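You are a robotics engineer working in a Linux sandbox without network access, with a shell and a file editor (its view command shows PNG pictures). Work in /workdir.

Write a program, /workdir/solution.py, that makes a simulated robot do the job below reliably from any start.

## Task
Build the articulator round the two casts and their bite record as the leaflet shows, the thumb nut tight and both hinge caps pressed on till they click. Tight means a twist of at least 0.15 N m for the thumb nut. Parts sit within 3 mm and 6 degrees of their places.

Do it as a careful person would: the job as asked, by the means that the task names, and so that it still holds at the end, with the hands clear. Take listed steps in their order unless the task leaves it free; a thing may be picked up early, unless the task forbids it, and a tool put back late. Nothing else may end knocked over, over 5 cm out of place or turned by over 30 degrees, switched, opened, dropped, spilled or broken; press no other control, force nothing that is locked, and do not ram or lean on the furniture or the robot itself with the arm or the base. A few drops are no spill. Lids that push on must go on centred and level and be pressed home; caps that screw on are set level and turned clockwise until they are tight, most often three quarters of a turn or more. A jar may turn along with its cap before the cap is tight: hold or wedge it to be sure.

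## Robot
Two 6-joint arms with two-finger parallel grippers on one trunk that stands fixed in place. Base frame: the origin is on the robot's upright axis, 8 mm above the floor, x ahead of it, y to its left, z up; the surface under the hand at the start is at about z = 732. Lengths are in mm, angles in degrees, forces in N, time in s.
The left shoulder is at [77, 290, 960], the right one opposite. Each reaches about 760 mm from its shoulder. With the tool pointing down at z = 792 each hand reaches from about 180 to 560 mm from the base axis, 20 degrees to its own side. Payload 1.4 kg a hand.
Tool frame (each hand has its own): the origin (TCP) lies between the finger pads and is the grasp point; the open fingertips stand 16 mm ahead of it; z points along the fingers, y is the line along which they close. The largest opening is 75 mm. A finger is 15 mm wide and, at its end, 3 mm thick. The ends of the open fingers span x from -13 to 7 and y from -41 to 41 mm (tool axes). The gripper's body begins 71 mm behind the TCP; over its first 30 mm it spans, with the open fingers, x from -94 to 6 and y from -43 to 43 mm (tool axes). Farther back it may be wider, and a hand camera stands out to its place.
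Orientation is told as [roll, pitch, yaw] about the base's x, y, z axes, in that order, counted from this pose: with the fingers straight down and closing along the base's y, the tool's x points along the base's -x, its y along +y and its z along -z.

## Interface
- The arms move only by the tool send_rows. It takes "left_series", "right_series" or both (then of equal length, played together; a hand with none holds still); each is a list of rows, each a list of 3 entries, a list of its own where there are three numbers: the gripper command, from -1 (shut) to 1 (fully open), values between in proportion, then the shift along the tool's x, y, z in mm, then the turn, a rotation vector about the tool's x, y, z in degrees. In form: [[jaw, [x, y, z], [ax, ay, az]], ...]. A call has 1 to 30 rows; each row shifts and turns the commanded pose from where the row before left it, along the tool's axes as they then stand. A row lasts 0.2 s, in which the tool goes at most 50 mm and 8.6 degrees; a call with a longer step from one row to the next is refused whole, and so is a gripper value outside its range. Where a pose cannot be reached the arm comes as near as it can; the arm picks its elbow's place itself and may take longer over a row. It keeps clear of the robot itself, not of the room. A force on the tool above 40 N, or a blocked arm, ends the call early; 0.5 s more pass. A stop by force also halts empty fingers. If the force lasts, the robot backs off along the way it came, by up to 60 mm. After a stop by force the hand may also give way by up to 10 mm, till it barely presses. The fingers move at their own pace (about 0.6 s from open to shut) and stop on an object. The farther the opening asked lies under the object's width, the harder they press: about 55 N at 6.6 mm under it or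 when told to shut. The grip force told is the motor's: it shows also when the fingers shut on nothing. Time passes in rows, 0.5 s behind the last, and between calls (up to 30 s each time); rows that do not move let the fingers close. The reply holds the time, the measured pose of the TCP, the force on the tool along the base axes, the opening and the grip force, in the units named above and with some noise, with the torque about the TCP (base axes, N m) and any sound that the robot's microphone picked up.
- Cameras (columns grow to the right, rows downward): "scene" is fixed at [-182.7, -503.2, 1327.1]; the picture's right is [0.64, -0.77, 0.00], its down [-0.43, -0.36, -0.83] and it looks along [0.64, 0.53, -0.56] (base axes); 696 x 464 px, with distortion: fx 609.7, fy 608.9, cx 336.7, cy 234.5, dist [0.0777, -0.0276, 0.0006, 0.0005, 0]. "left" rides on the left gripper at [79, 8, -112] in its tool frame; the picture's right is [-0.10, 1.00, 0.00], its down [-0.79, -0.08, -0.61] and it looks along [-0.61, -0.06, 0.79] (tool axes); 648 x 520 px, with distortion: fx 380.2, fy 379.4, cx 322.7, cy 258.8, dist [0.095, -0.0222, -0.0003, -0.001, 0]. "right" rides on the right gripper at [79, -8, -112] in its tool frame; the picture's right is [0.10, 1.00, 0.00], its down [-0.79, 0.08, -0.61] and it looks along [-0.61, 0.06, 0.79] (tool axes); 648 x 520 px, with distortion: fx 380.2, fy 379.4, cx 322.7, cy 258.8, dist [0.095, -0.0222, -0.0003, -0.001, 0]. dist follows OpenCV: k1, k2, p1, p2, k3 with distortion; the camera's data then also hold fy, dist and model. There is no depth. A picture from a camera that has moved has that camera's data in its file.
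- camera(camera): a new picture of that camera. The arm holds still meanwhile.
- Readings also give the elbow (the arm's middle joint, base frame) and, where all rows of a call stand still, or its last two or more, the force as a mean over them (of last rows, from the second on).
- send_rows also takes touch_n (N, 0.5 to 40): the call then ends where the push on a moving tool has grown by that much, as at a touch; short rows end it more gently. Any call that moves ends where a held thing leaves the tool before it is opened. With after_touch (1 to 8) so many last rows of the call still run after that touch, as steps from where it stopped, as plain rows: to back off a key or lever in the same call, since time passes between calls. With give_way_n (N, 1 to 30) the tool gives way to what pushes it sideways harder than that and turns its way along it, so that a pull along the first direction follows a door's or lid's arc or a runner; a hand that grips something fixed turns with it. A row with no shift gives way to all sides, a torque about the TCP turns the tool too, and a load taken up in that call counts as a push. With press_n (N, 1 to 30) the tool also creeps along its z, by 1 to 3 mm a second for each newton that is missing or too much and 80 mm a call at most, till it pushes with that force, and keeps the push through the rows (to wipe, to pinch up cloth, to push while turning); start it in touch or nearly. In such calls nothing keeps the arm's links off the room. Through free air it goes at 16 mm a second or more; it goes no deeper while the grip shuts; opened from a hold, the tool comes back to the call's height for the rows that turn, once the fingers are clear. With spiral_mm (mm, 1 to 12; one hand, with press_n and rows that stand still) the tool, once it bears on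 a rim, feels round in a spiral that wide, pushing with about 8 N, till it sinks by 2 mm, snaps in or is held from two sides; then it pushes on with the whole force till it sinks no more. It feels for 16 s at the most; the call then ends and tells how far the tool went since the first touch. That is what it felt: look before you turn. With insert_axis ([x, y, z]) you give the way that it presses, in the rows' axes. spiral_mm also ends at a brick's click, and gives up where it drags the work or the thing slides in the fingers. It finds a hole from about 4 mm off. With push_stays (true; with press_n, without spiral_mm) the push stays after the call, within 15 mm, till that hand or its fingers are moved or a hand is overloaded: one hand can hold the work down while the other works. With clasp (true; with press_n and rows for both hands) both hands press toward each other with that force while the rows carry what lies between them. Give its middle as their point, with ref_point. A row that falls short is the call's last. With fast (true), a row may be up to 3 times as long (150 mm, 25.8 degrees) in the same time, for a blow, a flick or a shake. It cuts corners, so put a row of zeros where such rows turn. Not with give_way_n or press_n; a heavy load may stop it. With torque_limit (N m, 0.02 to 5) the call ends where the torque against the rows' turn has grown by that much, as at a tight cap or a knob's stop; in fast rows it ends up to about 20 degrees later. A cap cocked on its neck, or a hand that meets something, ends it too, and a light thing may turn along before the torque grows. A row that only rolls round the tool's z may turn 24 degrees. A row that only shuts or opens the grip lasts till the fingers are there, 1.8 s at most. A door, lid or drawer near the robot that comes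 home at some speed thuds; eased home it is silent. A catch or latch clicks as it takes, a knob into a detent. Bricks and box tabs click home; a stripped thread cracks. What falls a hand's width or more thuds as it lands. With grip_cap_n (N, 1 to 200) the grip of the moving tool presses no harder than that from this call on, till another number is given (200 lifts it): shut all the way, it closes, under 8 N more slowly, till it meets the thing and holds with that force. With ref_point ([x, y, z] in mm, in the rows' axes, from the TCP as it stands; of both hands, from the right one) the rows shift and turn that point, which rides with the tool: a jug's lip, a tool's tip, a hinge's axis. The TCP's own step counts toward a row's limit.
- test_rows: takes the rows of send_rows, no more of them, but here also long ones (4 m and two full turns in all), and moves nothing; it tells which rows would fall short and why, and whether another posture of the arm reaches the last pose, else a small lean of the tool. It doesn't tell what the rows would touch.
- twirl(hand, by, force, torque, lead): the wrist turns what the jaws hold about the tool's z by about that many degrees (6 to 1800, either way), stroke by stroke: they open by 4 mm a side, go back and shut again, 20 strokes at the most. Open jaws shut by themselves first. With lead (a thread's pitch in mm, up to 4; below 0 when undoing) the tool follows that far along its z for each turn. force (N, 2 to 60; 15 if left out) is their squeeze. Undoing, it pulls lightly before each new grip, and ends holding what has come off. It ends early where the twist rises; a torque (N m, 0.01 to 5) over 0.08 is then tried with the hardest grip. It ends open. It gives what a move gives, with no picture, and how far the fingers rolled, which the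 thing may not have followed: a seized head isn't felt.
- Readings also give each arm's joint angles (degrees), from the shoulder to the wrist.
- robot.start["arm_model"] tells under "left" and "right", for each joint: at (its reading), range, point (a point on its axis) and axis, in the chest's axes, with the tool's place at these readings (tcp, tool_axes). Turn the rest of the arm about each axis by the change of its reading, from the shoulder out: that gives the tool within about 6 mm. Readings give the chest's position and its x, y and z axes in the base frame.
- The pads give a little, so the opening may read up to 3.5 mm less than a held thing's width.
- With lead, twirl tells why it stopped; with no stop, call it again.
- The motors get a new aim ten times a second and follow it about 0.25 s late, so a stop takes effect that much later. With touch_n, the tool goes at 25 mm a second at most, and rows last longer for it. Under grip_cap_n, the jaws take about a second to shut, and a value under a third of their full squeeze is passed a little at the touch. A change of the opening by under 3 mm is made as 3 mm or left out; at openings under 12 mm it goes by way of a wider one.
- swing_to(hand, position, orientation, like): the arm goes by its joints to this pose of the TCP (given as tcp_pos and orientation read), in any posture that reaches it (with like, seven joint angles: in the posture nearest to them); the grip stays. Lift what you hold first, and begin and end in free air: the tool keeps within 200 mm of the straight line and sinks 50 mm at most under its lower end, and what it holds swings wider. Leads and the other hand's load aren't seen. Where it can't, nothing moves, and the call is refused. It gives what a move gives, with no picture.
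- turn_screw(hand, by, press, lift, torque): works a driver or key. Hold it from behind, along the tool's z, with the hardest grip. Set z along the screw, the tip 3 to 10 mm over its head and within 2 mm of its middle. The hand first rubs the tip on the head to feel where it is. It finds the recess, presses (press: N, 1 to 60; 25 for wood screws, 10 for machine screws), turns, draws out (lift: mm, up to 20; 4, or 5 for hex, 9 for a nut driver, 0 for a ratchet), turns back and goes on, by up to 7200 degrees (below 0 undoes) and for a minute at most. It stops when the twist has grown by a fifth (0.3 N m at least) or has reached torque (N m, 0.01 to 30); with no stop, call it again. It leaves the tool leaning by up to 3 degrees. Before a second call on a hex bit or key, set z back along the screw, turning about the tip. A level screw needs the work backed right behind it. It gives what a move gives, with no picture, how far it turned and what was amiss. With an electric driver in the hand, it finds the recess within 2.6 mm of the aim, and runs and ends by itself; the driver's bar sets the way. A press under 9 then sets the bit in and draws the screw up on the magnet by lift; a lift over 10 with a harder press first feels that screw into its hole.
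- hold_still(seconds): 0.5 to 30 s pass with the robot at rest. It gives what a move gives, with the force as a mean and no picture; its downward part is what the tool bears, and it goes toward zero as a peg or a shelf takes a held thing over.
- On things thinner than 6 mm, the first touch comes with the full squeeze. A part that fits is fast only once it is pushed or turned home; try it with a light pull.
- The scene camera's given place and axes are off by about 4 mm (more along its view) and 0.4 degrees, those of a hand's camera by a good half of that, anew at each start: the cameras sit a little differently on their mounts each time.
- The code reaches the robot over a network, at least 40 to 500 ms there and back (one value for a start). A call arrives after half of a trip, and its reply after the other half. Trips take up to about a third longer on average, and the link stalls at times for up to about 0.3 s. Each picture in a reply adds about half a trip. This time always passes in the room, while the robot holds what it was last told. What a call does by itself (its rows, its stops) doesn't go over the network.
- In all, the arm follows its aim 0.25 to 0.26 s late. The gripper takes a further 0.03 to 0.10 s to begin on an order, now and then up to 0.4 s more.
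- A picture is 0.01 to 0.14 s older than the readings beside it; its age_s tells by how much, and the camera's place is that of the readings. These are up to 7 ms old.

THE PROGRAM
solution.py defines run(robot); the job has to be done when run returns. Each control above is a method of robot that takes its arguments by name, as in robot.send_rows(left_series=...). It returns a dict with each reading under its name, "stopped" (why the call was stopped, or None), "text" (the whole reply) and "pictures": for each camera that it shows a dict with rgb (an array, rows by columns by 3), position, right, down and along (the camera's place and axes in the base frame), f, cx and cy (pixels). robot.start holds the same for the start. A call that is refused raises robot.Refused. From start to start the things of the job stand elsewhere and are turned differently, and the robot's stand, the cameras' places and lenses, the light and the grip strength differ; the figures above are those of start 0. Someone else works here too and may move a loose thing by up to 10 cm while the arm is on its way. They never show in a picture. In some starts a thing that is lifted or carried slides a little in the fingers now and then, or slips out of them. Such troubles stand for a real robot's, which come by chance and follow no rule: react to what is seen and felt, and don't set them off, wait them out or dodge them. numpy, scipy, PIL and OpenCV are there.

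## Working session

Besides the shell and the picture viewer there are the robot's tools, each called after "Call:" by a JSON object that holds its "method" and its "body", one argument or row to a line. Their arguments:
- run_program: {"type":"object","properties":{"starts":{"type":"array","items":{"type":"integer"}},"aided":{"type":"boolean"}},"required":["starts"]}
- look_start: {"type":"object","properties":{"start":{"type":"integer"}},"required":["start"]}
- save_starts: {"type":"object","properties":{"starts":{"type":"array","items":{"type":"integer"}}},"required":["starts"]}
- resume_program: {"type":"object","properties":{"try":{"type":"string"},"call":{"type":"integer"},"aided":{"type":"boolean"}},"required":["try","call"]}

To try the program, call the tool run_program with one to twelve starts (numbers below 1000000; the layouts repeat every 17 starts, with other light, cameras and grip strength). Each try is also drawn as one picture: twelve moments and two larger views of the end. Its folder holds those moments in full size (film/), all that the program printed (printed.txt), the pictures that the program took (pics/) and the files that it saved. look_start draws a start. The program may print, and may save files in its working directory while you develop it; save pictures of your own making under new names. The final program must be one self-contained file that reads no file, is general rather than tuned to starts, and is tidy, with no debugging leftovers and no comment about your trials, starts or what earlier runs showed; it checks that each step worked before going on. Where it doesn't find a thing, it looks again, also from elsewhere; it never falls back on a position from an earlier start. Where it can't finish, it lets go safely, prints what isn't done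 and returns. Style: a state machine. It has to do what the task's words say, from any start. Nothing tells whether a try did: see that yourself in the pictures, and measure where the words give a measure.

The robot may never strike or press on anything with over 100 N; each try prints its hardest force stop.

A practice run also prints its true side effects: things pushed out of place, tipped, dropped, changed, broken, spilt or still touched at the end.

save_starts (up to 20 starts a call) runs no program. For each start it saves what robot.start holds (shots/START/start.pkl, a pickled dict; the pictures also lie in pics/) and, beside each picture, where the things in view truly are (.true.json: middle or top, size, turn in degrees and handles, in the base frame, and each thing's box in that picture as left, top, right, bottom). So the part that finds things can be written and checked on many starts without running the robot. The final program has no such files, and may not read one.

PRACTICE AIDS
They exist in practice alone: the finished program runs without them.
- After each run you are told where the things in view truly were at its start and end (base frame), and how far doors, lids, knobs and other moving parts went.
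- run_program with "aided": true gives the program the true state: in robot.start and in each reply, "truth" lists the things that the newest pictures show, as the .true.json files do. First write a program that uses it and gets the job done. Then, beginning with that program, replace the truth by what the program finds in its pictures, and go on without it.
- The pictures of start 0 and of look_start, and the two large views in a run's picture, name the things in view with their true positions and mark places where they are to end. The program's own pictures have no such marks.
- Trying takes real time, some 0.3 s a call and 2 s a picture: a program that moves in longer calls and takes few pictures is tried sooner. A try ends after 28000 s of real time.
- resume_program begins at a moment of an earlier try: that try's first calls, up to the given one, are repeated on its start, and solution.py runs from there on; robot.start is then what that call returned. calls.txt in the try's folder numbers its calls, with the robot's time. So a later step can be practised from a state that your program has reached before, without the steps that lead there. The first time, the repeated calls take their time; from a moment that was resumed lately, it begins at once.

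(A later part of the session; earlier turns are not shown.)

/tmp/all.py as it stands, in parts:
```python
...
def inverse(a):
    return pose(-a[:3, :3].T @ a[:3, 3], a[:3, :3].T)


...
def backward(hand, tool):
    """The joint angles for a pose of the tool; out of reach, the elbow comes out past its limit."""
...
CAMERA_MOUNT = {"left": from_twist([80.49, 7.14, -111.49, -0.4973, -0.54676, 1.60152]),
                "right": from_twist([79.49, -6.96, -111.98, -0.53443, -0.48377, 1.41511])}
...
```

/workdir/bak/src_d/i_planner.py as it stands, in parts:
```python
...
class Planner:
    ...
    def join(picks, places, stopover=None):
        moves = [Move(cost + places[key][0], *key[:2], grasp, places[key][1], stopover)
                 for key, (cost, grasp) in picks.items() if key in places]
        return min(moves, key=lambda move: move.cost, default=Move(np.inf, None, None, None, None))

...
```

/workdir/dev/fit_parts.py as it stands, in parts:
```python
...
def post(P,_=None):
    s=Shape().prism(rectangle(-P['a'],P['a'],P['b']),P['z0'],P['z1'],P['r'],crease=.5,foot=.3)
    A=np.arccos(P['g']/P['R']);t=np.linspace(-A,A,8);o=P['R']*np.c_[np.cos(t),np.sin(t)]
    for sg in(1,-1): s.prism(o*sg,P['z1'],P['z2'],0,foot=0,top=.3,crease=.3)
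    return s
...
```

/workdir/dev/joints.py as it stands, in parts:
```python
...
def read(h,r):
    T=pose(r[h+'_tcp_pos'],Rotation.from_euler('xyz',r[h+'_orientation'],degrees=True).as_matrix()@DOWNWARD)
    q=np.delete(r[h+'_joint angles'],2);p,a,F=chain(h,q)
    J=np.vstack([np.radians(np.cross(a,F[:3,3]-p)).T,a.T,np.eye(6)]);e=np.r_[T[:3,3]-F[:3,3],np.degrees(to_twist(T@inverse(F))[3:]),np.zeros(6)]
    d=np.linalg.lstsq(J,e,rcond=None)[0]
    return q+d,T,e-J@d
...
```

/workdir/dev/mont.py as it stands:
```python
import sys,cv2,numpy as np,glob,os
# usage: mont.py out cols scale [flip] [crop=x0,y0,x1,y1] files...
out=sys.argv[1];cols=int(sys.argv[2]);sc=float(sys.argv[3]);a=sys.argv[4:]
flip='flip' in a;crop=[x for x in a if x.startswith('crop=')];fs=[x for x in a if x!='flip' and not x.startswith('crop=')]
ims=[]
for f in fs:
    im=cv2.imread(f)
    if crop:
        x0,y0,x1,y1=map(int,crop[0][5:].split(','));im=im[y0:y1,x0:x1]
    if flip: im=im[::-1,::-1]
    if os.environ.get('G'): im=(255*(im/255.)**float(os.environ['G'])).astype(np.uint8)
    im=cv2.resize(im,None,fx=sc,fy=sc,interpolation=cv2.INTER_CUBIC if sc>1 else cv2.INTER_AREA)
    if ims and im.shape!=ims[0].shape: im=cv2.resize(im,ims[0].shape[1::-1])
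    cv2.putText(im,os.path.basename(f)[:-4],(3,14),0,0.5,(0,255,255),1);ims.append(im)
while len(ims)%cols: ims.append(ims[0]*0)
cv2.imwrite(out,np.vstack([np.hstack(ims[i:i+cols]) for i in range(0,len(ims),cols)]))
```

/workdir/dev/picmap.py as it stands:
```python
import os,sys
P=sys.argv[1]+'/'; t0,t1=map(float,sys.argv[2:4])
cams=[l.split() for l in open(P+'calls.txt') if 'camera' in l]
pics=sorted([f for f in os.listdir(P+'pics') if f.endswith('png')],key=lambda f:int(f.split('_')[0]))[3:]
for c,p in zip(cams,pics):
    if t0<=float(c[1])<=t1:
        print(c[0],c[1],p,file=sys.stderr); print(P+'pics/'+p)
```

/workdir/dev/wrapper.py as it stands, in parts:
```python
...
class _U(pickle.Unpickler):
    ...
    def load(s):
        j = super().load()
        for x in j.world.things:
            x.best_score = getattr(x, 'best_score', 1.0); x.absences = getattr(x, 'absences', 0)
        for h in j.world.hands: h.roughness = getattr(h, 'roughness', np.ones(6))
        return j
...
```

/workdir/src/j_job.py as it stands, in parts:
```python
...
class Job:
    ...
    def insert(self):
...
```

```bash
cd /workdir && cat src/i_planner.py; cat src/e_kinematics.py
```

```text
# ---------------------------------------------------------------------------
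# Choosing grasps and ways that are within reach and clear of everything
# ---------------------------------------------------------------------------

TILTS = [quarter + tilt for quarter in (-180, -90, 0, 90) for tilt in (0, 12, 24, 36, 44, 49, 51, 54, 66, 78)]
OVER_LOW, OVER_TALL = 35.0, 75.0    # heights over the bench that clear the low and the tall loose parts
PULLS = (0, 60, 130)                # mm by which a way may bend toward the shoulder
BENCH_EDGE = -180.0                 # in the frame's axes
ROOMY = HALF_OPEN, range(-50, 51, 25), range(-90, 91, 30)    # for a touch: the opening, and the swings and rolls to try
CRAMPED = 0, range(-75, 76, 15), range(-180, 180, 15)
STOPOVER_COST = 4.0
STROKE_STEP = 8.0
PARKED = np.array([-20.0, -13.0, 108.0, 60.0, 90.0, 0.0])


def block(*spans):
    return halfspaces(list(itertools.product(*spans)))


TRUNK = [block((-200, 168), (-470, 470), (820, 905)), block((-200, 50), (-50, 50), (0, 1800))]
BENCH = block((-200, 1500), (-1500, 1500), (-100, 0))
SURROUNDINGS = [block((-400, 500), (-1200, -495), (-100, 185)), block((50, 500), (-1200, -570), (0, 420)),
                block((345, 600), (-1200, 1200), (0, 1200)), block((-200, 500), (462, 1200), (0, 70))]
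WRIST_BALLS = np.array([(x, y, -88, 20) for x in (-78, -55, -32, -10) for y in (-34, -11, 11, 34)]
                       + [(-100, y, -77, 14) for y in (-30, 0, 30)] + [(-44, 0, z, 38) for z in (-120, -145, -170)]
                       + [(x, 0, -132 + 0.2 * x, 12) for x in (5, 25, 45, 62)] + [(84, 0, -119, 23)], float)


@functools.lru_cache(maxsize=None)
def gripper_balls(gap):
    """Rows of centre and radius that fill the fingers, the wrist and the camera."""
    balls, sections = [], np.array(FINGER_SECTIONS[::-1], float)
    for z in (14, 9, 3, -4, -12, -21, -32, -45, -60):
        back, inner, outer = (np.interp(z, sections[:, 0], column) for column in sections.T[1:])
        radius = (outer - inner) / 2
        for x in np.linspace(back + radius, 6.2 - radius, int((6.2 - back) / (5 + radius)) + 2):
            balls += [(x, side * (gap / 2 + inner + radius), z, radius) for side in (1, -1)]
    return np.vstack([balls, WRIST_BALLS])


def arm_balls(hand, joints, tool_balls):
    points, axes, _ = chain(hand.name, joints)
    wrist_motor = points[4] + 60 * SIDE[hand.name] * axes[4]
    links = np.vstack([np.linspace(points[2], points[3], 7), points[3:5].mean(0), wrist_motor])
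    return (np.vstack([apply(hand.tool_at(joints), tool_balls[:, :3]), links]),
            np.r_[tool_balls[:, 3], np.full(len(links), 45.0)])


def stretch(joints):
    """The cost of an elbow that is nearly straight."""
    return (max(0, 60 - joints[2]) / 18) ** 2


class Room:
    """All that one arm has to keep clear of: the things but for those left out, and the parts to come at their places."""

    def __init__(self, world, hand, left_out=(), to_come=(), other_joints=PARKED):
        self.world, self.hand, self.bench = world, hand, world.bench.placed[2, 3]
        self.things = [planes for part in to_come for planes in screens_of(part.shape, world.place_of(part))]
        for thing in world.things:
            if thing.found and thing not in left_out:
                margin = [0, 0, 0, 8 * (thing is world.leaflet)]
                self.things += [planes - margin for planes in screens_of(thing.shape, thing.placed)]
        solids = self.things + TRUNK + [BENCH @ inverse(world.bench.placed)]
        if world.site is not None:
            solids += [planes @ inverse(world.site) for planes in SURROUNDINGS]
        self.planes, self.firsts = np.vstack(solids), np.cumsum([0] + [len(planes) for planes in solids[:-1]])
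        self.other = arm_balls(hand.other, other_joints, WRIST_BALLS)

    def distances(self, points):
        return np.maximum.reduceat(self.planes[:, :3] @ points.T + self.planes[:, 3:], self.firsts).min(0)

    def clearance(self, joints, tool_balls):
        centres, radii = arm_balls(self.hand, joints, tool_balls)
        between = (cdist(centres, self.other[0]) - self.other[1]).min(1) - 20
        return (np.minimum(self.distances(centres), between) - radii).min()

    def way(self, goal, held=None):
        """Legs of joint angles from here to the goal: up, across and down."""
        hand, balls = self.hand, gripper_balls(round(self.hand.gap))
        if held:
            balls = np.vstack([balls, np.c_[apply(held.rest, held.shape.skin), np.full(len(held.shape.skin), 2.0)]])
        wanted = [min(self.clearance(hand.joints, balls) - 2, 8), 18, min(self.clearance(goal, balls) - 2, 8)]
        direct = hand.line(hand.joints, goal, 15)
        if len(direct) < 6 and min(self.clearance(joints, balls) for joints in direct) > min(wanted):
            return [direct]
        best = -np.inf, None
        for stops in self.routes(goal, balls, held):
            legs = [hand.line(a, b, pace) for a, b, pace in zip(stops, stops[1:], (15, 22, 15))]
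            short = min(min(self.clearance(joints, balls) for joints in leg) - need for leg, need in zip(legs, wanted))
            if short > best[0]:
                best = short, [leg for leg, start in zip(legs, stops) if np.abs(leg[-1] - start).max() > 0.5]
            if short > 0:
                break
        if best[0] < -8:
            raise Setback("there is no clear way")
        return best[1]

    def routes(self, goal, balls, held):
        """The corners of the ways to try, the best first. A pull below zero leads away from the bench's edge."""
        def above(joints, level, pull):
            tool = self.hand.tool_at(joints)
            rise = max(self.bench + level - (apply(tool, balls[:, :3])[:, 2] - balls[:, 3]).min(), 0)
            heading = yaw_of(self.world.site) if pull < 0 else self.bearing(tool[:3, 3])
            return within_range(self.hand.joints_for(shifted(tool, rot("z", heading) @ [-pull, 0, rise])), elbow_leeway=8)

        start, lowest, pulls = self.hand.joints, OVER_TALL, zip(PULLS, PULLS)
        if held:
            ahead = apply(inverse(self.world.site), held.middle)[0]
            pulls = itertools.product([*PULLS, *(ahead - line for line in (-50, 10) if ahead < line - 15)], PULLS)
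            if all(part.found and not (part.loose and part.middle[2] > self.bench + 10) for part in self.world.parts):
                lowest = OVER_LOW
        routes = ([start, above(start, level, first), above(goal, level, last), goal]
                  for level, (first, last) in itertools.product(np.arange(lowest, 240, 25), pulls))
        return sorted(routes, key=lambda stops: self.peril(stops, held) + 8 * sum(map(stretch, stops))) if held else routes

    def peril(self, stops, held):
        """How easily the part would go over the bench's edge on this way; the deeper it falls, the farther it bounces."""
        back, total = inverse(self.world.site), 0.0
        middles = [apply(back @ self.hand.tool_at(joints) @ held.rest, held.shape.middle) for joints in stops]
        for here, there, step in zip(middles, middles[1:], np.diff(stops, axis=0)):
            ahead, _, height = np.linspace(here, there, 9).T
            chances = np.exp(2 * (BENCH_EDGE - ahead) / np.maximum(height, 10))
            total += max(norm(there - here), 4 * np.abs(step).max()) * (0.02 + chances.mean())
        return total

    def bearing(self, point):
        x, y, _ = point - SHOULDER * [1, SIDE[self.hand.name], 1]
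        return np.degrees(np.arctan2(y, x))

    def vantages(self, point, distances):
        """Poses of the tool from which its camera has a good view of the point."""
        for side in (-1, 1):
            for swing, tilt, away in itertools.product((25, 55, 70), (32, 20, 5, -10, 42), distances):
                attitude = rot("z", self.bearing(point) + side * swing) @ rot("y", -tilt) @ DOWNWARD
                tool = pose(point, attitude) @ pose((0.35 * away - 36, 0, -away))
                if self.strain(tool, 0) < 3 and self.clearance(self.hand.joints_for(tool), gripper_balls(WIDE_OPEN)) > 20:
                    yield tool
                    break

    def strain(self, tool, rise):
        """How awkward it is for the arm to go straight up and down between the tool's pose and the rise above it."""
        cost = 0.0
        for lift in (0, rise):
            joints = self.hand.joints_for(shifted(tool, lift * UP))
            if leeway(joints) < 2:
                return np.inf
            cost += (max(0, 10 - leeway(joints)) / 8) ** 2 + stretch(joints)
            cost += (joints[5] / 130) ** 2 + ((joints[4] - 90) / 50) ** 2
        return cost

    def crowding(self, tool, rise, opening, watched):
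        """How near the arm comes to other things there, and whether they hide the watched point."""
        balls = gripper_balls(opening).copy()
        balls[:, 3] += np.clip(0.12 * (9 - balls[:, 2]), 0, 5)
        clear = min(self.clearance(self.hand.joints_for(shifted(tool, lift * UP)), balls) for lift in (4, rise / 2, rise))
        eye = apply(tool, self.hand.camera.rest[:3, 3]) + rise / 2 * UP
        if clear < 0.5:
            return np.inf
        return (max(0, 6 - clear) / 2) ** 2 + 0.7 * hidden(self.things, eye, watched[None])[0]

    def cost(self, tool, rise, opening):
        strain = self.strain(tool, rise)
        return strain if strain == np.inf else strain + self.crowding(tool, rise, opening, apply(tool, PAD))


@dataclass
class Move:
    """One carry of a part; pick and place are the tool's poses in the part's axes."""
    cost: float
    hand: Hand
    grip: Grip
    tilt: float
    pick: np.ndarray
    place: np.ndarray
    stopover: tuple = None      # what it is put on and where, if that is not yet its seat
    origin: tuple = None        # what it was taken from, and where


@dataclass
class Touch:
    """The shut fingers' tips bear on a spot of the part, counted from its middle, and may draw it along by a shift."""
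    cost: float
    hand: Hand
    opening: float              # of the fingers as they come and go
    attitude: np.ndarray
    spot: np.ndarray
    shift: np.ndarray


@dataclass
class Stroke:
    """A grasp of the nut, counted from its middle, that the hand can turn from the yaw first down to the yaw last."""
    hand: Hand
    grasp: np.ndarray
    opening: float
    first: float
    last: float
    turned: float = 0.0

    @property
    def halfway(self):
        return (self.first + self.last) / 2

    @property
    def yaw(self):
        return self.halfway + wrap(yaw_of(self.hand.tool.placed @ inverse(self.grasp)) - self.halfway)

    @property
    def middle(self):
        return (self.hand.tool.placed @ inverse(self.grasp))[:3, 3]

    def tool(self, middle, yaw):
        return pose(middle, rot("z", yaw)) @ self.grasp

    def arc(self, middle, yaw, pace=STROKE_STEP):
        """Joint angles that turn the hand to a yaw, while it soon gets to the given middle."""
        yaw = min(yaw, self.first + 2)
        shares = np.linspace(0, 1, max(int(abs(yaw - self.yaw) / pace) + 2, 4))[1:]
        soon = np.minimum(shares * max(abs(yaw - self.yaw) / 60, 1), 1)
        return [self.hand.joints_for(self.tool(self.middle + near * (middle - self.middle), self.yaw + share * (yaw - self.yaw)))
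                for share, near in zip(shares, soon)]

    def drawn_arc(self, place):
        """The rest of the stroke, degree by degree, drawing the nut toward its place."""
        draw = np.clip(2 * (place[:3, 3] - self.middle), -3, 3) * [1, 1, 0]
        return self.arc(self.middle + draw - 0.5 * UP, self.last, 1.0)


def top_of(shape, at):
    return apply(at, np.vstack(shape.corners))[:, 2].max()


def hover(shape, at, tool):
    """How far above a grasp the tool is clear of the shape."""
    return max(top_of(shape, at) - apply(tool, PAD)[2] + 20, 30)


def withdrawn(tool, rise):
    """The tool raised along the faces that lie between its fingers."""
    way = UP - tool[2, 1] * tool[:3, 1]
    return shifted(tool, rise * way / max(way[2], 0.75))


@functools.lru_cache(maxsize=None)
def grasp_of(grip, tilt):
    """The tool's pose in the part's axes, with the fingers leaning away from the camera by the tilt."""
    cosine, sine = np.cos(np.radians(tilt)), np.sin(np.radians(tilt))
    above_level = grip.low + 5.5 * abs(cosine) + 6 * abs(sine) - grip.level
    pad = upright(grip.x, 0, grip.level + np.clip(2 * cosine, -1, 1) * above_level, grip.yaw)
    return pad @ pose(rotation=rot("y", -tilt) @ DOWNWARD) @ pose(-PAD)


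def slant(tool):
    """The cost of a grasp that is not straight from above, with the fingers side by side."""
    lean, heel = 180 - tilt_of(tool), np.degrees(np.arcsin(min(abs(tool[2, 1]), 1)))
    return (lean / 50) ** 2 + (heel / 15) ** 2 if lean < 60 and heel < 30 else np.inf


def fingertip(attitude):
    """The lowest point of the shut fingers, in the tool's axes."""
    return np.r_[np.tanh(-8 * attitude[2, :2]) * [5.5, 2.8], 15.5]


def touching(attitude, point):
    return pose(point, attitude) @ pose(-fingertip(attitude))


def cheapest(holds):
    return min((cost for cost, _ in holds.values()), default=np.inf)


class Planner:
    def __init__(self, world, part, left_out=(), to_come=()):
        self.world, self.part = world, part
        self.rooms = [Room(world, hand, [part, *left_out], to_come) for hand in world.hands]

    def holds(self, at, mouth=0.0):
        """For each hand, grip and tilt that will do for the part at that pose: the cost and the grasp."""
        part, table, watched = self.part, {}, apply(at, self.part.shape.middle)
        turns = part.turns(np.degrees(np.arctan2(at[2, 1], at[2, 0])) if part.kind.period == ROUND else 0)
        for grip, tilt in itertools.product(part.kind.grips, TILTS):
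            tools = [tool for tool in at @ turns @ grasp_of(grip, tilt) if tool[2, 2] < 0 and slant(tool) < np.inf]
            for room in self.rooms if tools else ():
                rise, key, best = max(hover(part.shape, at, tools[0]), mouth + 15), (room.hand, grip, tilt), np.inf
                strains = [room.strain(tool, rise) + slant(tool) + grip.cost / 2 + part.mishaps[key] for tool in tools]
                for i in np.argsort(strains):
                    if strains[i] >= best:
                        break
                    cost = strains[i] + room.crowding(tools[i], rise, grip.opening, watched)
                    if cost < best:
                        best, table[key] = cost, (cost, inverse(at) @ tools[i])
        return table

    def picks(self):
        return self.holds(self.part.placed)

    def next_move(self, picks=None):
        """The first move of the cheapest way to the seat. Given picks of its own, the part only goes aside."""
        def best_move(holds, onward):
            moves = [Move(cost + onward[key][0], *key, grasp, *onward[key][1:])
                     for key, (cost, grasp) in holds.items() if key in onward]
            return min(moves, key=lambda move: move.cost, default=None)

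        def cheaper(*moves):
            return min(filter(None, moves), key=lambda move: move.cost, default=None)

        to_seat, to_stopover, stops = self.holds(self.world.seat_of(self.part), self.part.kind.mouth), {}, []
        move = None if picks else best_move(self.picks, to_seat)
        picks = picks or self.picks
        for tried, stopovers in enumerate(self.stopovers(self.stances) if picks else ()):
            if move and move.cost < STOPOVER_COST + 2 + 5 * tried:
                break
            stops += [(stop, self.holds(stop[0].placed @ stop[1], 20)) for stop in stopovers]
            for stop, holds in stops * 4:
                wobble = (apply(stop[1], self.part.shape.middle)[2] / 25) ** 2 * (stop[0] is self.world.bench)
                then = cheaper(best_move(holds, to_seat), best_move(holds, to_stopover))
                for key, (cost, grasp) in holds.items() if then else ():
                    cost += STOPOVER_COST + wobble + then.cost
                    if cost < to_stopover.get(key, [np.inf])[0]:
                        to_stopover[key] = cost, grasp, stop
            move = cheaper(move, best_move(picks, to_stopover))
        return move

    def resting_place(self, move):
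        """Where the held part can be put down as it now lies in the fingers: best in the hole that it came from."""
        part, room = self.part, self.rooms[self.world.hands.index(move.hand)]
        hole = [move.origin] if move.origin[0] is not self.world.bench else []
        as_held = [part.shape.lying(part.placed[:3, :3])]
        for parent, rest in itertools.chain(hole, *self.stopovers(self.stances), *self.stopovers(as_held)):
            known = parent is self.world.bench or parent.found
            if known and room.cost(parent.placed @ rest @ inverse(part.rest), 20, move.grip.opening) < 12:
                return parent, rest
        return move.origin

    @property
    def stances(self):
        """A part is put down no farther from upright than it lies; only the pin, which would not stand, is laid down."""
        low, high = (45, 135) if self.part.kind is PIN else (0, tilt_of(self.part.placed) + 45)
        return [stance for stance in self.part.kind.stances if low <= tilt_of(stance) < high]

    def stopovers(self, stances):
        """For one free spot after the other, the ways in which the part can be put down there."""
        world, part = self.world, self.part
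        for other in world.parts:
            if other.kind is part.kind is POST and other is not part and other.parent is not world.frame:
                yield [(world.frame, other.seat)]
        reach = max(norm(apply(stance, part.shape.skin)[:, :2]).max() for stance in stances)
        grid = np.array(list(itertools.product(np.arange(-170 + reach, 150, 20), np.arange(-420, 421, 20), [8])))
        spots = apply(world.site, grid)
        free = outside(self.rooms[0].things, spots) - reach
        far = norm(spots[:, :2] - [400, 0]) + 0.6 * norm(spots - part.middle) - 3 * np.minimum(free, 25 + 50 * (len(stances) > 1))
        far[free < 12] = np.inf
        for _ in range(5):
            if far.min() < np.inf:
                spot = spots[np.argmin(far)]
                far[norm(spots - spot) < 80] = np.inf
                yield [(world.bench, upright(*apply(inverse(world.bench.placed), spot)[:2], 0, yaw) @ stance)
                       for stance in stances for yaw in part.kind.yaws(stance, 30)]

    def drag(self):
        """The easiest way to draw the part to where it can be gripped, once it has slid off what it leans on."""
        part, lying, drags = self.part, self.world.laid_down(self.part.shape, self.part.placed), []
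        skin, lengths = apply(lying, part.shape.skin), np.arange(0, 121, 10)
        for heading in range(0, 360, 20):
            way = rot("z", heading)[:, 0]
            overlaps = [(outside(self.rooms[0].things, skin + length * way) < 1).sum() for length in lengths]
            for length, overlap in zip(lengths[1:], overlaps[1:]):
                if overlap > 1.3 * overlaps[0] or not self.world.on_bench(part.middle + 2 * length * way):
                    break
                if length % 40 == 0 and not overlap and cheapest(self.holds(shifted(lying, (length - 10) * way))) < 12:
                    drags += self.touches(length * way)
                    break
        return min(drags, key=lambda drag: drag.cost, default=None)

    def touches(self, shift):
        """The tips bear on the part behind its middle, the farther the more easily it would topple."""
        part, touches = self.part, []
        column = np.arange(0, 60, 0.25)[:, None] * UP - (11 if part.kind is INCISAL_TABLE else 3) * unit(shift)
        spot = column[np.flatnonzero(outside(screens_of(part.shape, part.placed), part.middle + column) < 0.1).max(initial=0)]
        for opening, swings, rolls in (ROOMY, CRAMPED):
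            for room, swing, lean, roll in itertools.product(self.rooms, swings, (10, 22, 32, 40, 48, 55), rolls):
                attitude = rot("z", room.bearing(part.middle) + swing) @ rot("y", -lean) @ rot("z", roll) @ DOWNWARD
                cost = norm(shift) / 20 + (lean / 50) ** 2 + abs(attitude[2, 1])
                for share, above, gap in ((0, 0, 0), (1, 0, 0), (0.5, 0, 0), (0, 12, opening), (1, 16, opening)):
                    if cost < np.inf:
                        cost += room.cost(touching(attitude, part.middle + spot + share * shift + above * UP), 8, gap) / 3
                if cost < np.inf:
                    touches.append(Touch(cost, room.hand, opening, attitude, spot, shift))
            if touches:
                break
        return touches

    def stroke(self):
        """The longest clockwise turn that a hand can give the part where it is."""
        part, best = self.part, (1.0, None)
        grip = part.kind.grips[0]
        for room, tilt in itertools.product(self.rooms, (15, 8, 24, 36)):
            stroke = None
            for yaw in np.arange(176, -180, -STROKE_STEP):
                if stroke is None:
                    grasp, worth = pose(-part.shape.middle) @ grasp_of(grip, tilt), -abs(tilt - 15) / 5
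                    stroke = Stroke(room.hand, grasp, grip.opening, yaw, yaw)
                tool = stroke.tool(part.middle, yaw)
                cost = room.strain(tool, 3)
                if cost > 5 or room.crowding(tool, 10, stroke.opening, part.middle) > 6:
                    stroke = None
                    continue
                worth += 1 - cost / 8
                if worth > best[0]:
                    best = worth, replace(stroke, last=yaw)
        if best[1] is None:
            raise Setback("neither hand can turn it")
        return best[1]
# ---------------------------------------------------------------------------
# The arms' kinematics
# ---------------------------------------------------------------------------

SIDE = {"left": 1, "right": -1}
SHOULDER = np.array([60.0, 300.0, 960.0])
SHOULDER_OFFSET, UPPER_ARM, FOREARM, ELBOW_OFFSET, WRIST = 20.0, 264.0, 245.0, 60.0, 74.0
TOOL = np.array([44.0, 0.0, 166.3])
JOINT_LOW = np.array([-140, -20, 24, -84, 8, -114])
JOINT_HIGH = np.array([160, 112, 150, 84, 172, 114])


def chain(hand, joints):
    """A point on each joint's axis, the axes, and the tool's pose."""
    side = SIDE[hand]
    turned = rot("z", -side * joints[0])
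    upper, fore, wrist = (turned @ rot("y", angle) for angle in np.cumsum(joints[1:4]))
    tool = wrist @ rot("x", -side * (joints[4] - 90)) @ rot("z", -side * joints[5])
    points = np.cumsum([SHOULDER * [1, side, 1], SHOULDER_OFFSET * turned[:, 0], UPPER_ARM * upper[:, 2],
                        fore @ [-ELBOW_OFFSET, 0, FOREARM], WRIST * wrist[:, 2], np.zeros(3)], 0)
    axes = np.array([-side * UP, *[turned[:, 1]] * 3, -side * wrist[:, 0], -side * tool[:, 2]])
    return points, axes, pose(points[5] + tool @ TOOL, tool)


def forward(hand, joints):
    return chain(hand, joints)[2]


def backward(hand, tool):
    """The joint angles for a pose of the tool; out of reach, the elbow comes out past its limit."""
    side = SIDE[hand]
    x, y, z = tool[:3, 3] - tool[:3, :3] @ TOOL - SHOULDER * [1, side, 1]
    heading = np.arctan2(y, x)
    local = rot("z", -np.degrees(heading)) @ tool[:3, :3]
    pitch = np.arctan2(local[0, 2], local[2, 2]) % (2 * np.pi)
    out, up = np.hypot(x, y) - SHOULDER_OFFSET - WRIST * np.sin(pitch), z - WRIST * np.cos(pitch)
    fore = np.hypot(FOREARM, ELBOW_OFFSET)
    bend = np.arccos(min(1.0, max(-1.0, (out ** 2 + up ** 2 - UPPER_ARM ** 2 - fore ** 2) / (2 * UPPER_ARM * fore))))
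    shoulder = np.arctan2(out, up) - np.arctan2(fore * np.sin(bend), UPPER_ARM + fore * np.cos(bend))
    elbow = bend + np.arctan2(ELBOW_OFFSET, FOREARM)
    return np.degrees([-side * heading, shoulder, elbow, pitch - shoulder - elbow,
                       np.pi / 2 + side * np.arcsin(min(1.0, max(-1.0, local[1, 2]))),
                       -side * np.arctan2(local[1, 0], local[1, 1])])


def leeway(joints):
    return min((joints - JOINT_LOW).min(), (JOINT_HIGH - joints).min())


def within_range(joints, elbow_leeway=1):
    """An elbow that is too straight is bent, and the shoulder and the wrist make up for it."""
    bend = max(JOINT_LOW[2] + elbow_leeway - joints[2], 0)
    return np.clip(joints + bend * np.array([0, -0.5, 1, -0.5, 0, 0]), JOINT_LOW + 1, JOINT_HIGH - 1)


def levers(joints):
    """How much of the arm's own weight bends each joint, roughly from -1 to 1."""
    upper, fore, wrist = np.radians(np.cumsum(joints[1:4]))
    beyond_elbow = FOREARM * np.sin(fore) - ELBOW_OFFSET * np.cos(fore) + WRIST * np.sin(wrist)
    return np.array([0, (1.3 * UPPER_ARM * np.sin(upper) + beyond_elbow) / 500, beyond_elbow / 250, np.sin(wrist),
                     np.cos(np.radians(joints[4])) * np.cos(wrist), 0])


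def joint_torques(hand, joints, force, point):
    """N m at each joint for the tool to exert a force at a point."""
    points, axes, _ = chain(hand, joints)
    return (np.cross(point - points, force) * axes).sum(1) / 1000
```

```bash
cd /workdir && python3 dev/picmap.py runs/064_start7001 1185 1275 2>/dev/null >/tmp/l.txt; cat /tmp/l.txt; python3 dev/mont.py /tmp/m.png 3 0.8 flip $(tail -9 /tmp/l.txt); cat > /tmp/j.py <<'E'
import json,sys
sys.path.insert(0,'/workdir')
import numpy as np, solution as s
np.set_printoptions(precision=1,suppress=True,linewidth=150)
for f in open('/tmp/l.txt').read().split():
    d=json.load(open('/workdir/'+f[:-4]+'.json'))
    T=np.eye(4);T[:3,0]=d['right'];T[:3,1]=d['down'];T[:3,2]=d['along'];T[:3,3]=d['position']
    tool=T@s.inverse(s.CAMERA_MOUNT['right'])
    print(f[-13:],tool[:3,3],s.backward('right',tool), tool[:3,2].round(2))
E
dev/py /tmp/j.py
```

```text
runs/064_start7001/pics/693_right.png
runs/064_start7001/pics/696_right.png
runs/064_start7001/pics/700_right.png
runs/064_start7001/pics/704_right.png
runs/064_start7001/pics/706_right.png
runs/064_start7001/pics/713_right.png
runs/064_start7001/pics/715_right.png
runs/064_start7001/pics/717_right.png
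runs/064_start7001/pics/720_right.png
runs/064_start7001/pics/724_right.png
runs/064_start7001/pics/732_right.png
runs/064_start7001/pics/734_right.png
693_right.png [ 588.2 -267.5  798.5] [ 3.  49.7 77.5 24.3 89.8  5.3] [ 0.5  0.  -0.9]
696_right.png [ 585.6 -265.8  769. ] [ 3.3 52.8 78.8 20.6 90.   5.4] [ 0.5  0.  -0.9]
700_right.png [ 590.7 -266.6  796.6] [ 3.  50.1 77.3 23.6 89.6  5.3] [ 0.5  0.  -0.9]
704_right.png [465.3 100.9 898.1] [44.1 63.5 27.7 62.4 89.5  5. ] [ 0.3  0.3 -0.9]
706_right.png [477.9 109.3 914.4] [43.9 69.1 13.8 67.3 89.6  5.5] [ 0.3  0.3 -0.9]
713_right.png [477.5 110.1 892.7] [43.8 69.6 17.5 64.4 89.1  5.5] [ 0.3  0.3 -0.9]
715_right.png [473.8 106.6 901.9] [43.8 65.5 23.5 62.6 89.2  5.5] [ 0.3  0.3 -0.9]
717_right.png [474.6 107.9 905.9] [43.9 69.9 13.8 67.9 89.4  5.8] [ 0.3  0.3 -0.9]
720_right.png [468.8 103.4 912.4] [44.  64.5 22.8 64.7 89.2  5.8] [ 0.3  0.3 -0.9]
724_right.png [ 648.4 -278.2  861.2] [ 2.6 48.4 70.5 19.2 92.7  4.1] [ 0.7 -0.  -0.7]
732_right.png [219.5 -77.7 938.4] [ 61.6 -15.7 130.   40.6 112.7  47. ] [ 0.5  0.2 -0.8]
734_right.png [ 321.2 -220.9  943.8] [  7.1 -15.8 129.3  41.8  63.2 -47.6] [ 0.3  0.5 -0.8]
```

View /tmp/m.png

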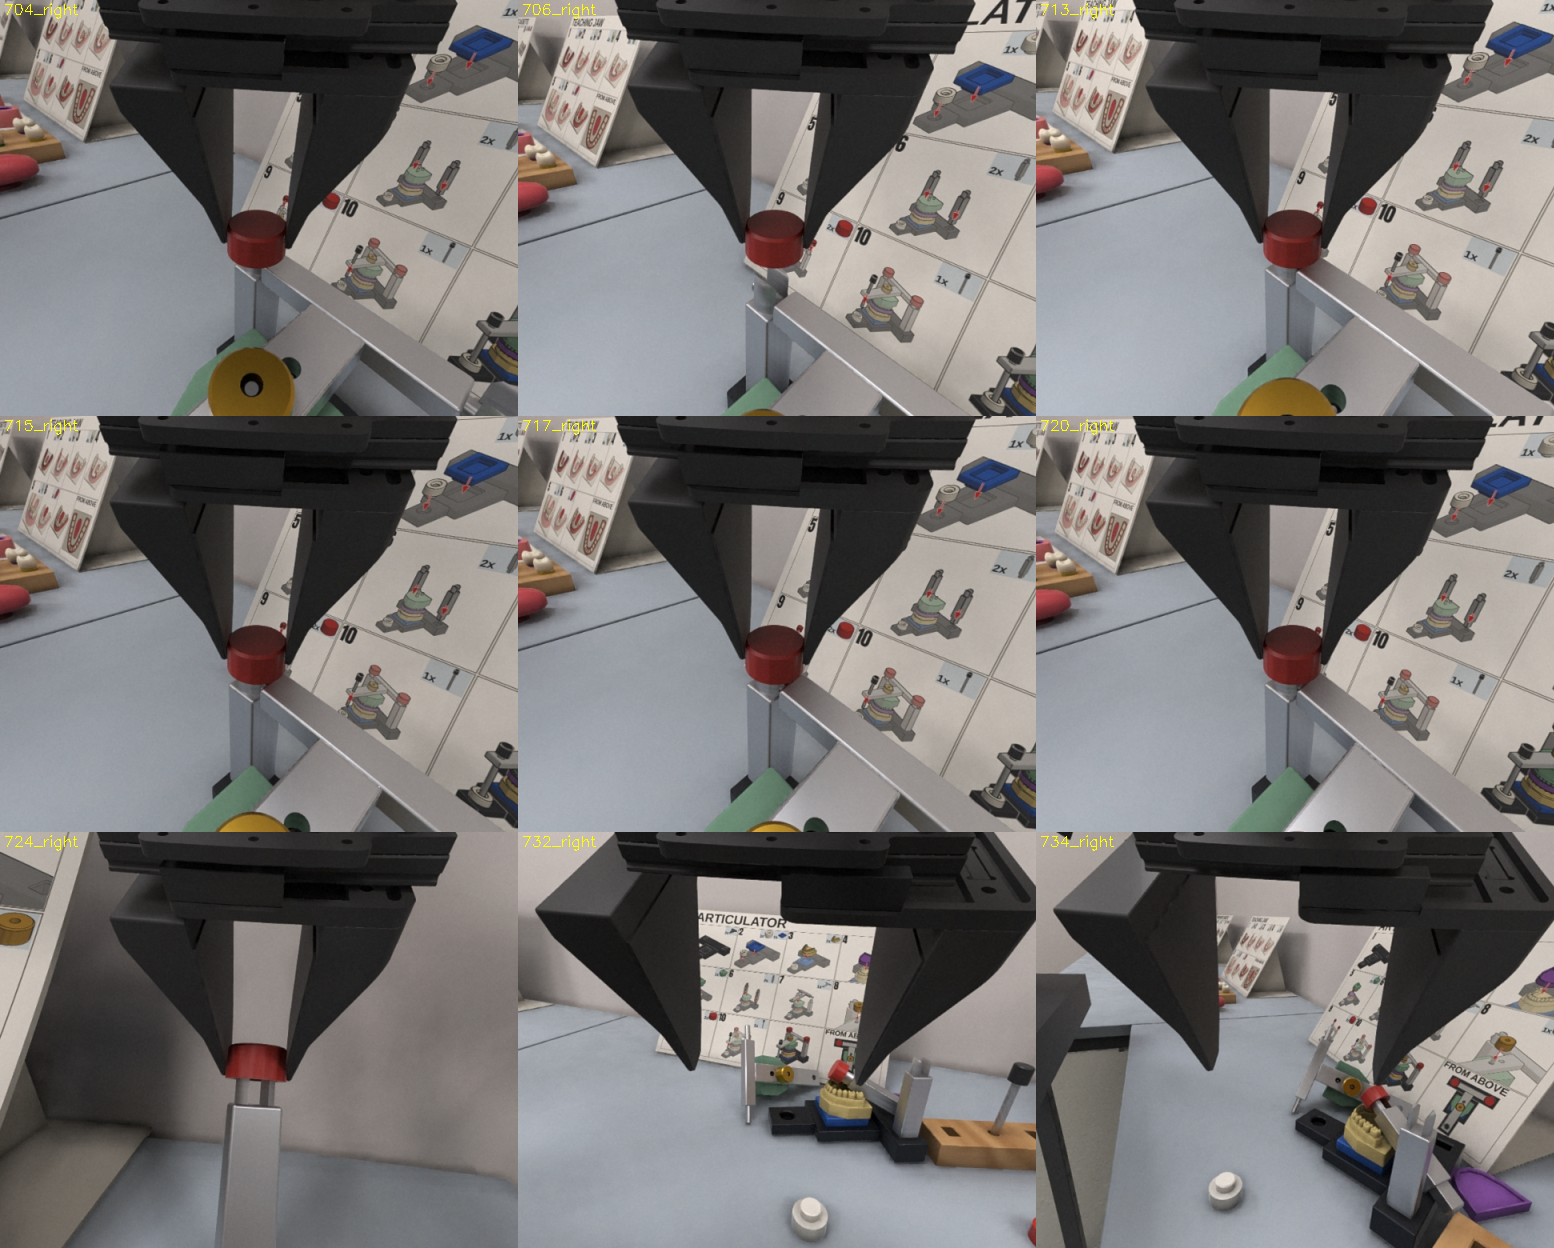

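```bash
cd /workdir
cat > /tmp/k.py <<'E'
import json,sys,glob,os
sys.path.insert(0,'/workdir')
import numpy as np, solution as s
for run in sorted(glob.glob('/workdir/runs/05[27-9]_*')+glob.glob('/workdir/runs/06[134]_*')):
    out=[]
    for f in sorted(glob.glob(run+'/pics/*.json'),key=lambda f:int(os.path.basename(f).split('_')[0])):
        name=os.path.basename(f)[:-5]; h=name.split('_')[1]
        if h not in('left','right'): continue
        d=json.load(open(f))
        T=np.eye(4);T[:3,0]=d['right'];T[:3,1]=d['down'];T[:3,2]=d['along'];T[:3,3]=d['position']
        tool=T@s.inverse(s.CAMERA_MOUNT[h]); j=s.backward(h,tool)
        if j[2]<42: out.append(f"{name[:-3]}:{j[2]:.0f}@z{tool[2,3]:.0f}")
    print(os.path.basename(run),len(out),' '.join(out[:14]))
E
timeout 120 dev/py /tmp/k.py; grep -n "^CAP\|^CAP =" -A6 src/c_parts.py; grep -n "def done" -A4 src/*.py
```

```text
052_start4000 0 
052_start4001 0 
052_start4002 7 160_ri:41@z798 173_ri:42@z786 176_ri:34@z823 309_ri:36@z861 313_ri:34@z855 336_ri:39@z829 339_ri:23@z888
052_start4003 0 
052_start4004 0 
052_start4005 0 
052_start4006 3 730_ri:41@z793 733_ri:41@z755 741_ri:41@z774
052_start4007 0 
052_start4008 1 055_l:41@z784
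052_start4009 0 
057_start5000 0 
057_start5001 3 317_ri:34@z889 320_ri:38@z878 337_ri:27@z912
057_start5002 0 
057_start5003 2 270_ri:40@z873 294_ri:37@z895
057_start5004 1 368_ri:40@z884
057_start5005 0 
057_start5006 0 
057_start5007 0 
057_start5008 0 
057_start5009 3 733_ri:41@z786 736_ri:42@z758 740_ri:41@z767
058_start5010 0 
058_start5011 0 
058_start5012 1 669_ri:41@z803
058_start5013 4 298_ri:36@z927 357_ri:38@z897 365_ri:41@z885 393_ri:31@z917
058_start5014 3 053_l:38@z953 091_ri:32@z803 104_l:41@z948
058_start5015 0 
058_start5016 1 465_ri:40@z925
058_start5019 0 
059_start5014 7 115_l:40@z938 120_l:41@z939 143_ri:28@z800 145_ri:30@z759 151_ri:32@z801 917_ri:40@z790 927_ri:42@z786
059_start5031 3 063_ri:37@z795 069_ri:38@z767 081_ri:40@z776
061_start6000 17 389_ri:39@z929 410_ri:42@z891 412_ri:40@z899 432_ri:41@z911 469_ri:34@z893 487_ri:37@z881 489_ri:42@z881 878_l:37@z797 881_l:39@z771 888_l:40@z774 963_l:41@z940 965_l:41@z932 1027_ri:39@z789 1044_ri:42@z783
061_start6001 0 
061_start6002 1 689_l:40@z904
061_start6003 0 
061_start6004 3 350_ri:40@z888 382_ri:34@z914 510_l:37@z927
061_start6005 0 
061_start6006 2 292_ri:41@z863 324_ri:38@z900
061_start6007 0 
061_start6008 0 
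061_start6009 1 770_l:40@z894
063_start6003 0 
063_start6021 5 400_ri:41@z956 491_l:37@z916 505_l:40@z901 562_ri:39@z883 590_ri:35@z911
063_start6022 1 203_l:40@z844
063_start6027 0 
064_start7000 2 055_l:38@z795 072_l:40@z790
064_start7001 6 704_ri:28@z898 706_ri:14@z914 713_ri:17@z893 715_ri:23@z902 717_ri:14@z906 720_ri:23@z912
064_start7002 3 524_ri:41@z913 581_ri:42@z893 603_ri:35@z918
064_start7003 4 111_l:41@z937 118_ri:36@z795 121_ri:34@z772 128_ri:35@z787
064_start7004 1 883_ri:40@z989
064_start7005 0 
064_start7006 6 195_l:37@z829 200_l:38@z822 212_l:36@z821 227_l:37@z818 241_l:37@z816 244_l:29@z848
064_start7007 3 294_l:40@z896 309_l:41@z893 386_ri:40@z899
064_start7008 0 
064_start7014 0 
064_start7015 0 
064_start7016 0 
192:CAP = Kind(cap_shape(), "red", ROUND, (Grip(27, 7.5, 3.5),), 30, 8, proud=4.2)
193-PIN = Kind(pin_shape(), None, ROUND, (Grip(18, 104, 97),), 35, 88, proud=5, push=2.5)
194-
195-# The leaflet's steps: each part's name and kind, its seat on the frame, and what it goes onto.
196-STEPS = (
197-    ("incisal table", INCISAL_TABLE, (-62.8, 0, 10.3), "frame"),
198-    ("mounting plate", PLATE, (8.8, 0, 10), "frame"),
src/h_world.py:91:    def done(self):
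src/h_world.py-92-        return self.set_on and (self.fastened or self.kind not in (NUT, CAP))
src/h_world.py-93-
src/h_world.py-94-    @property
src/h_world.py-95-    def meeting(self):
```

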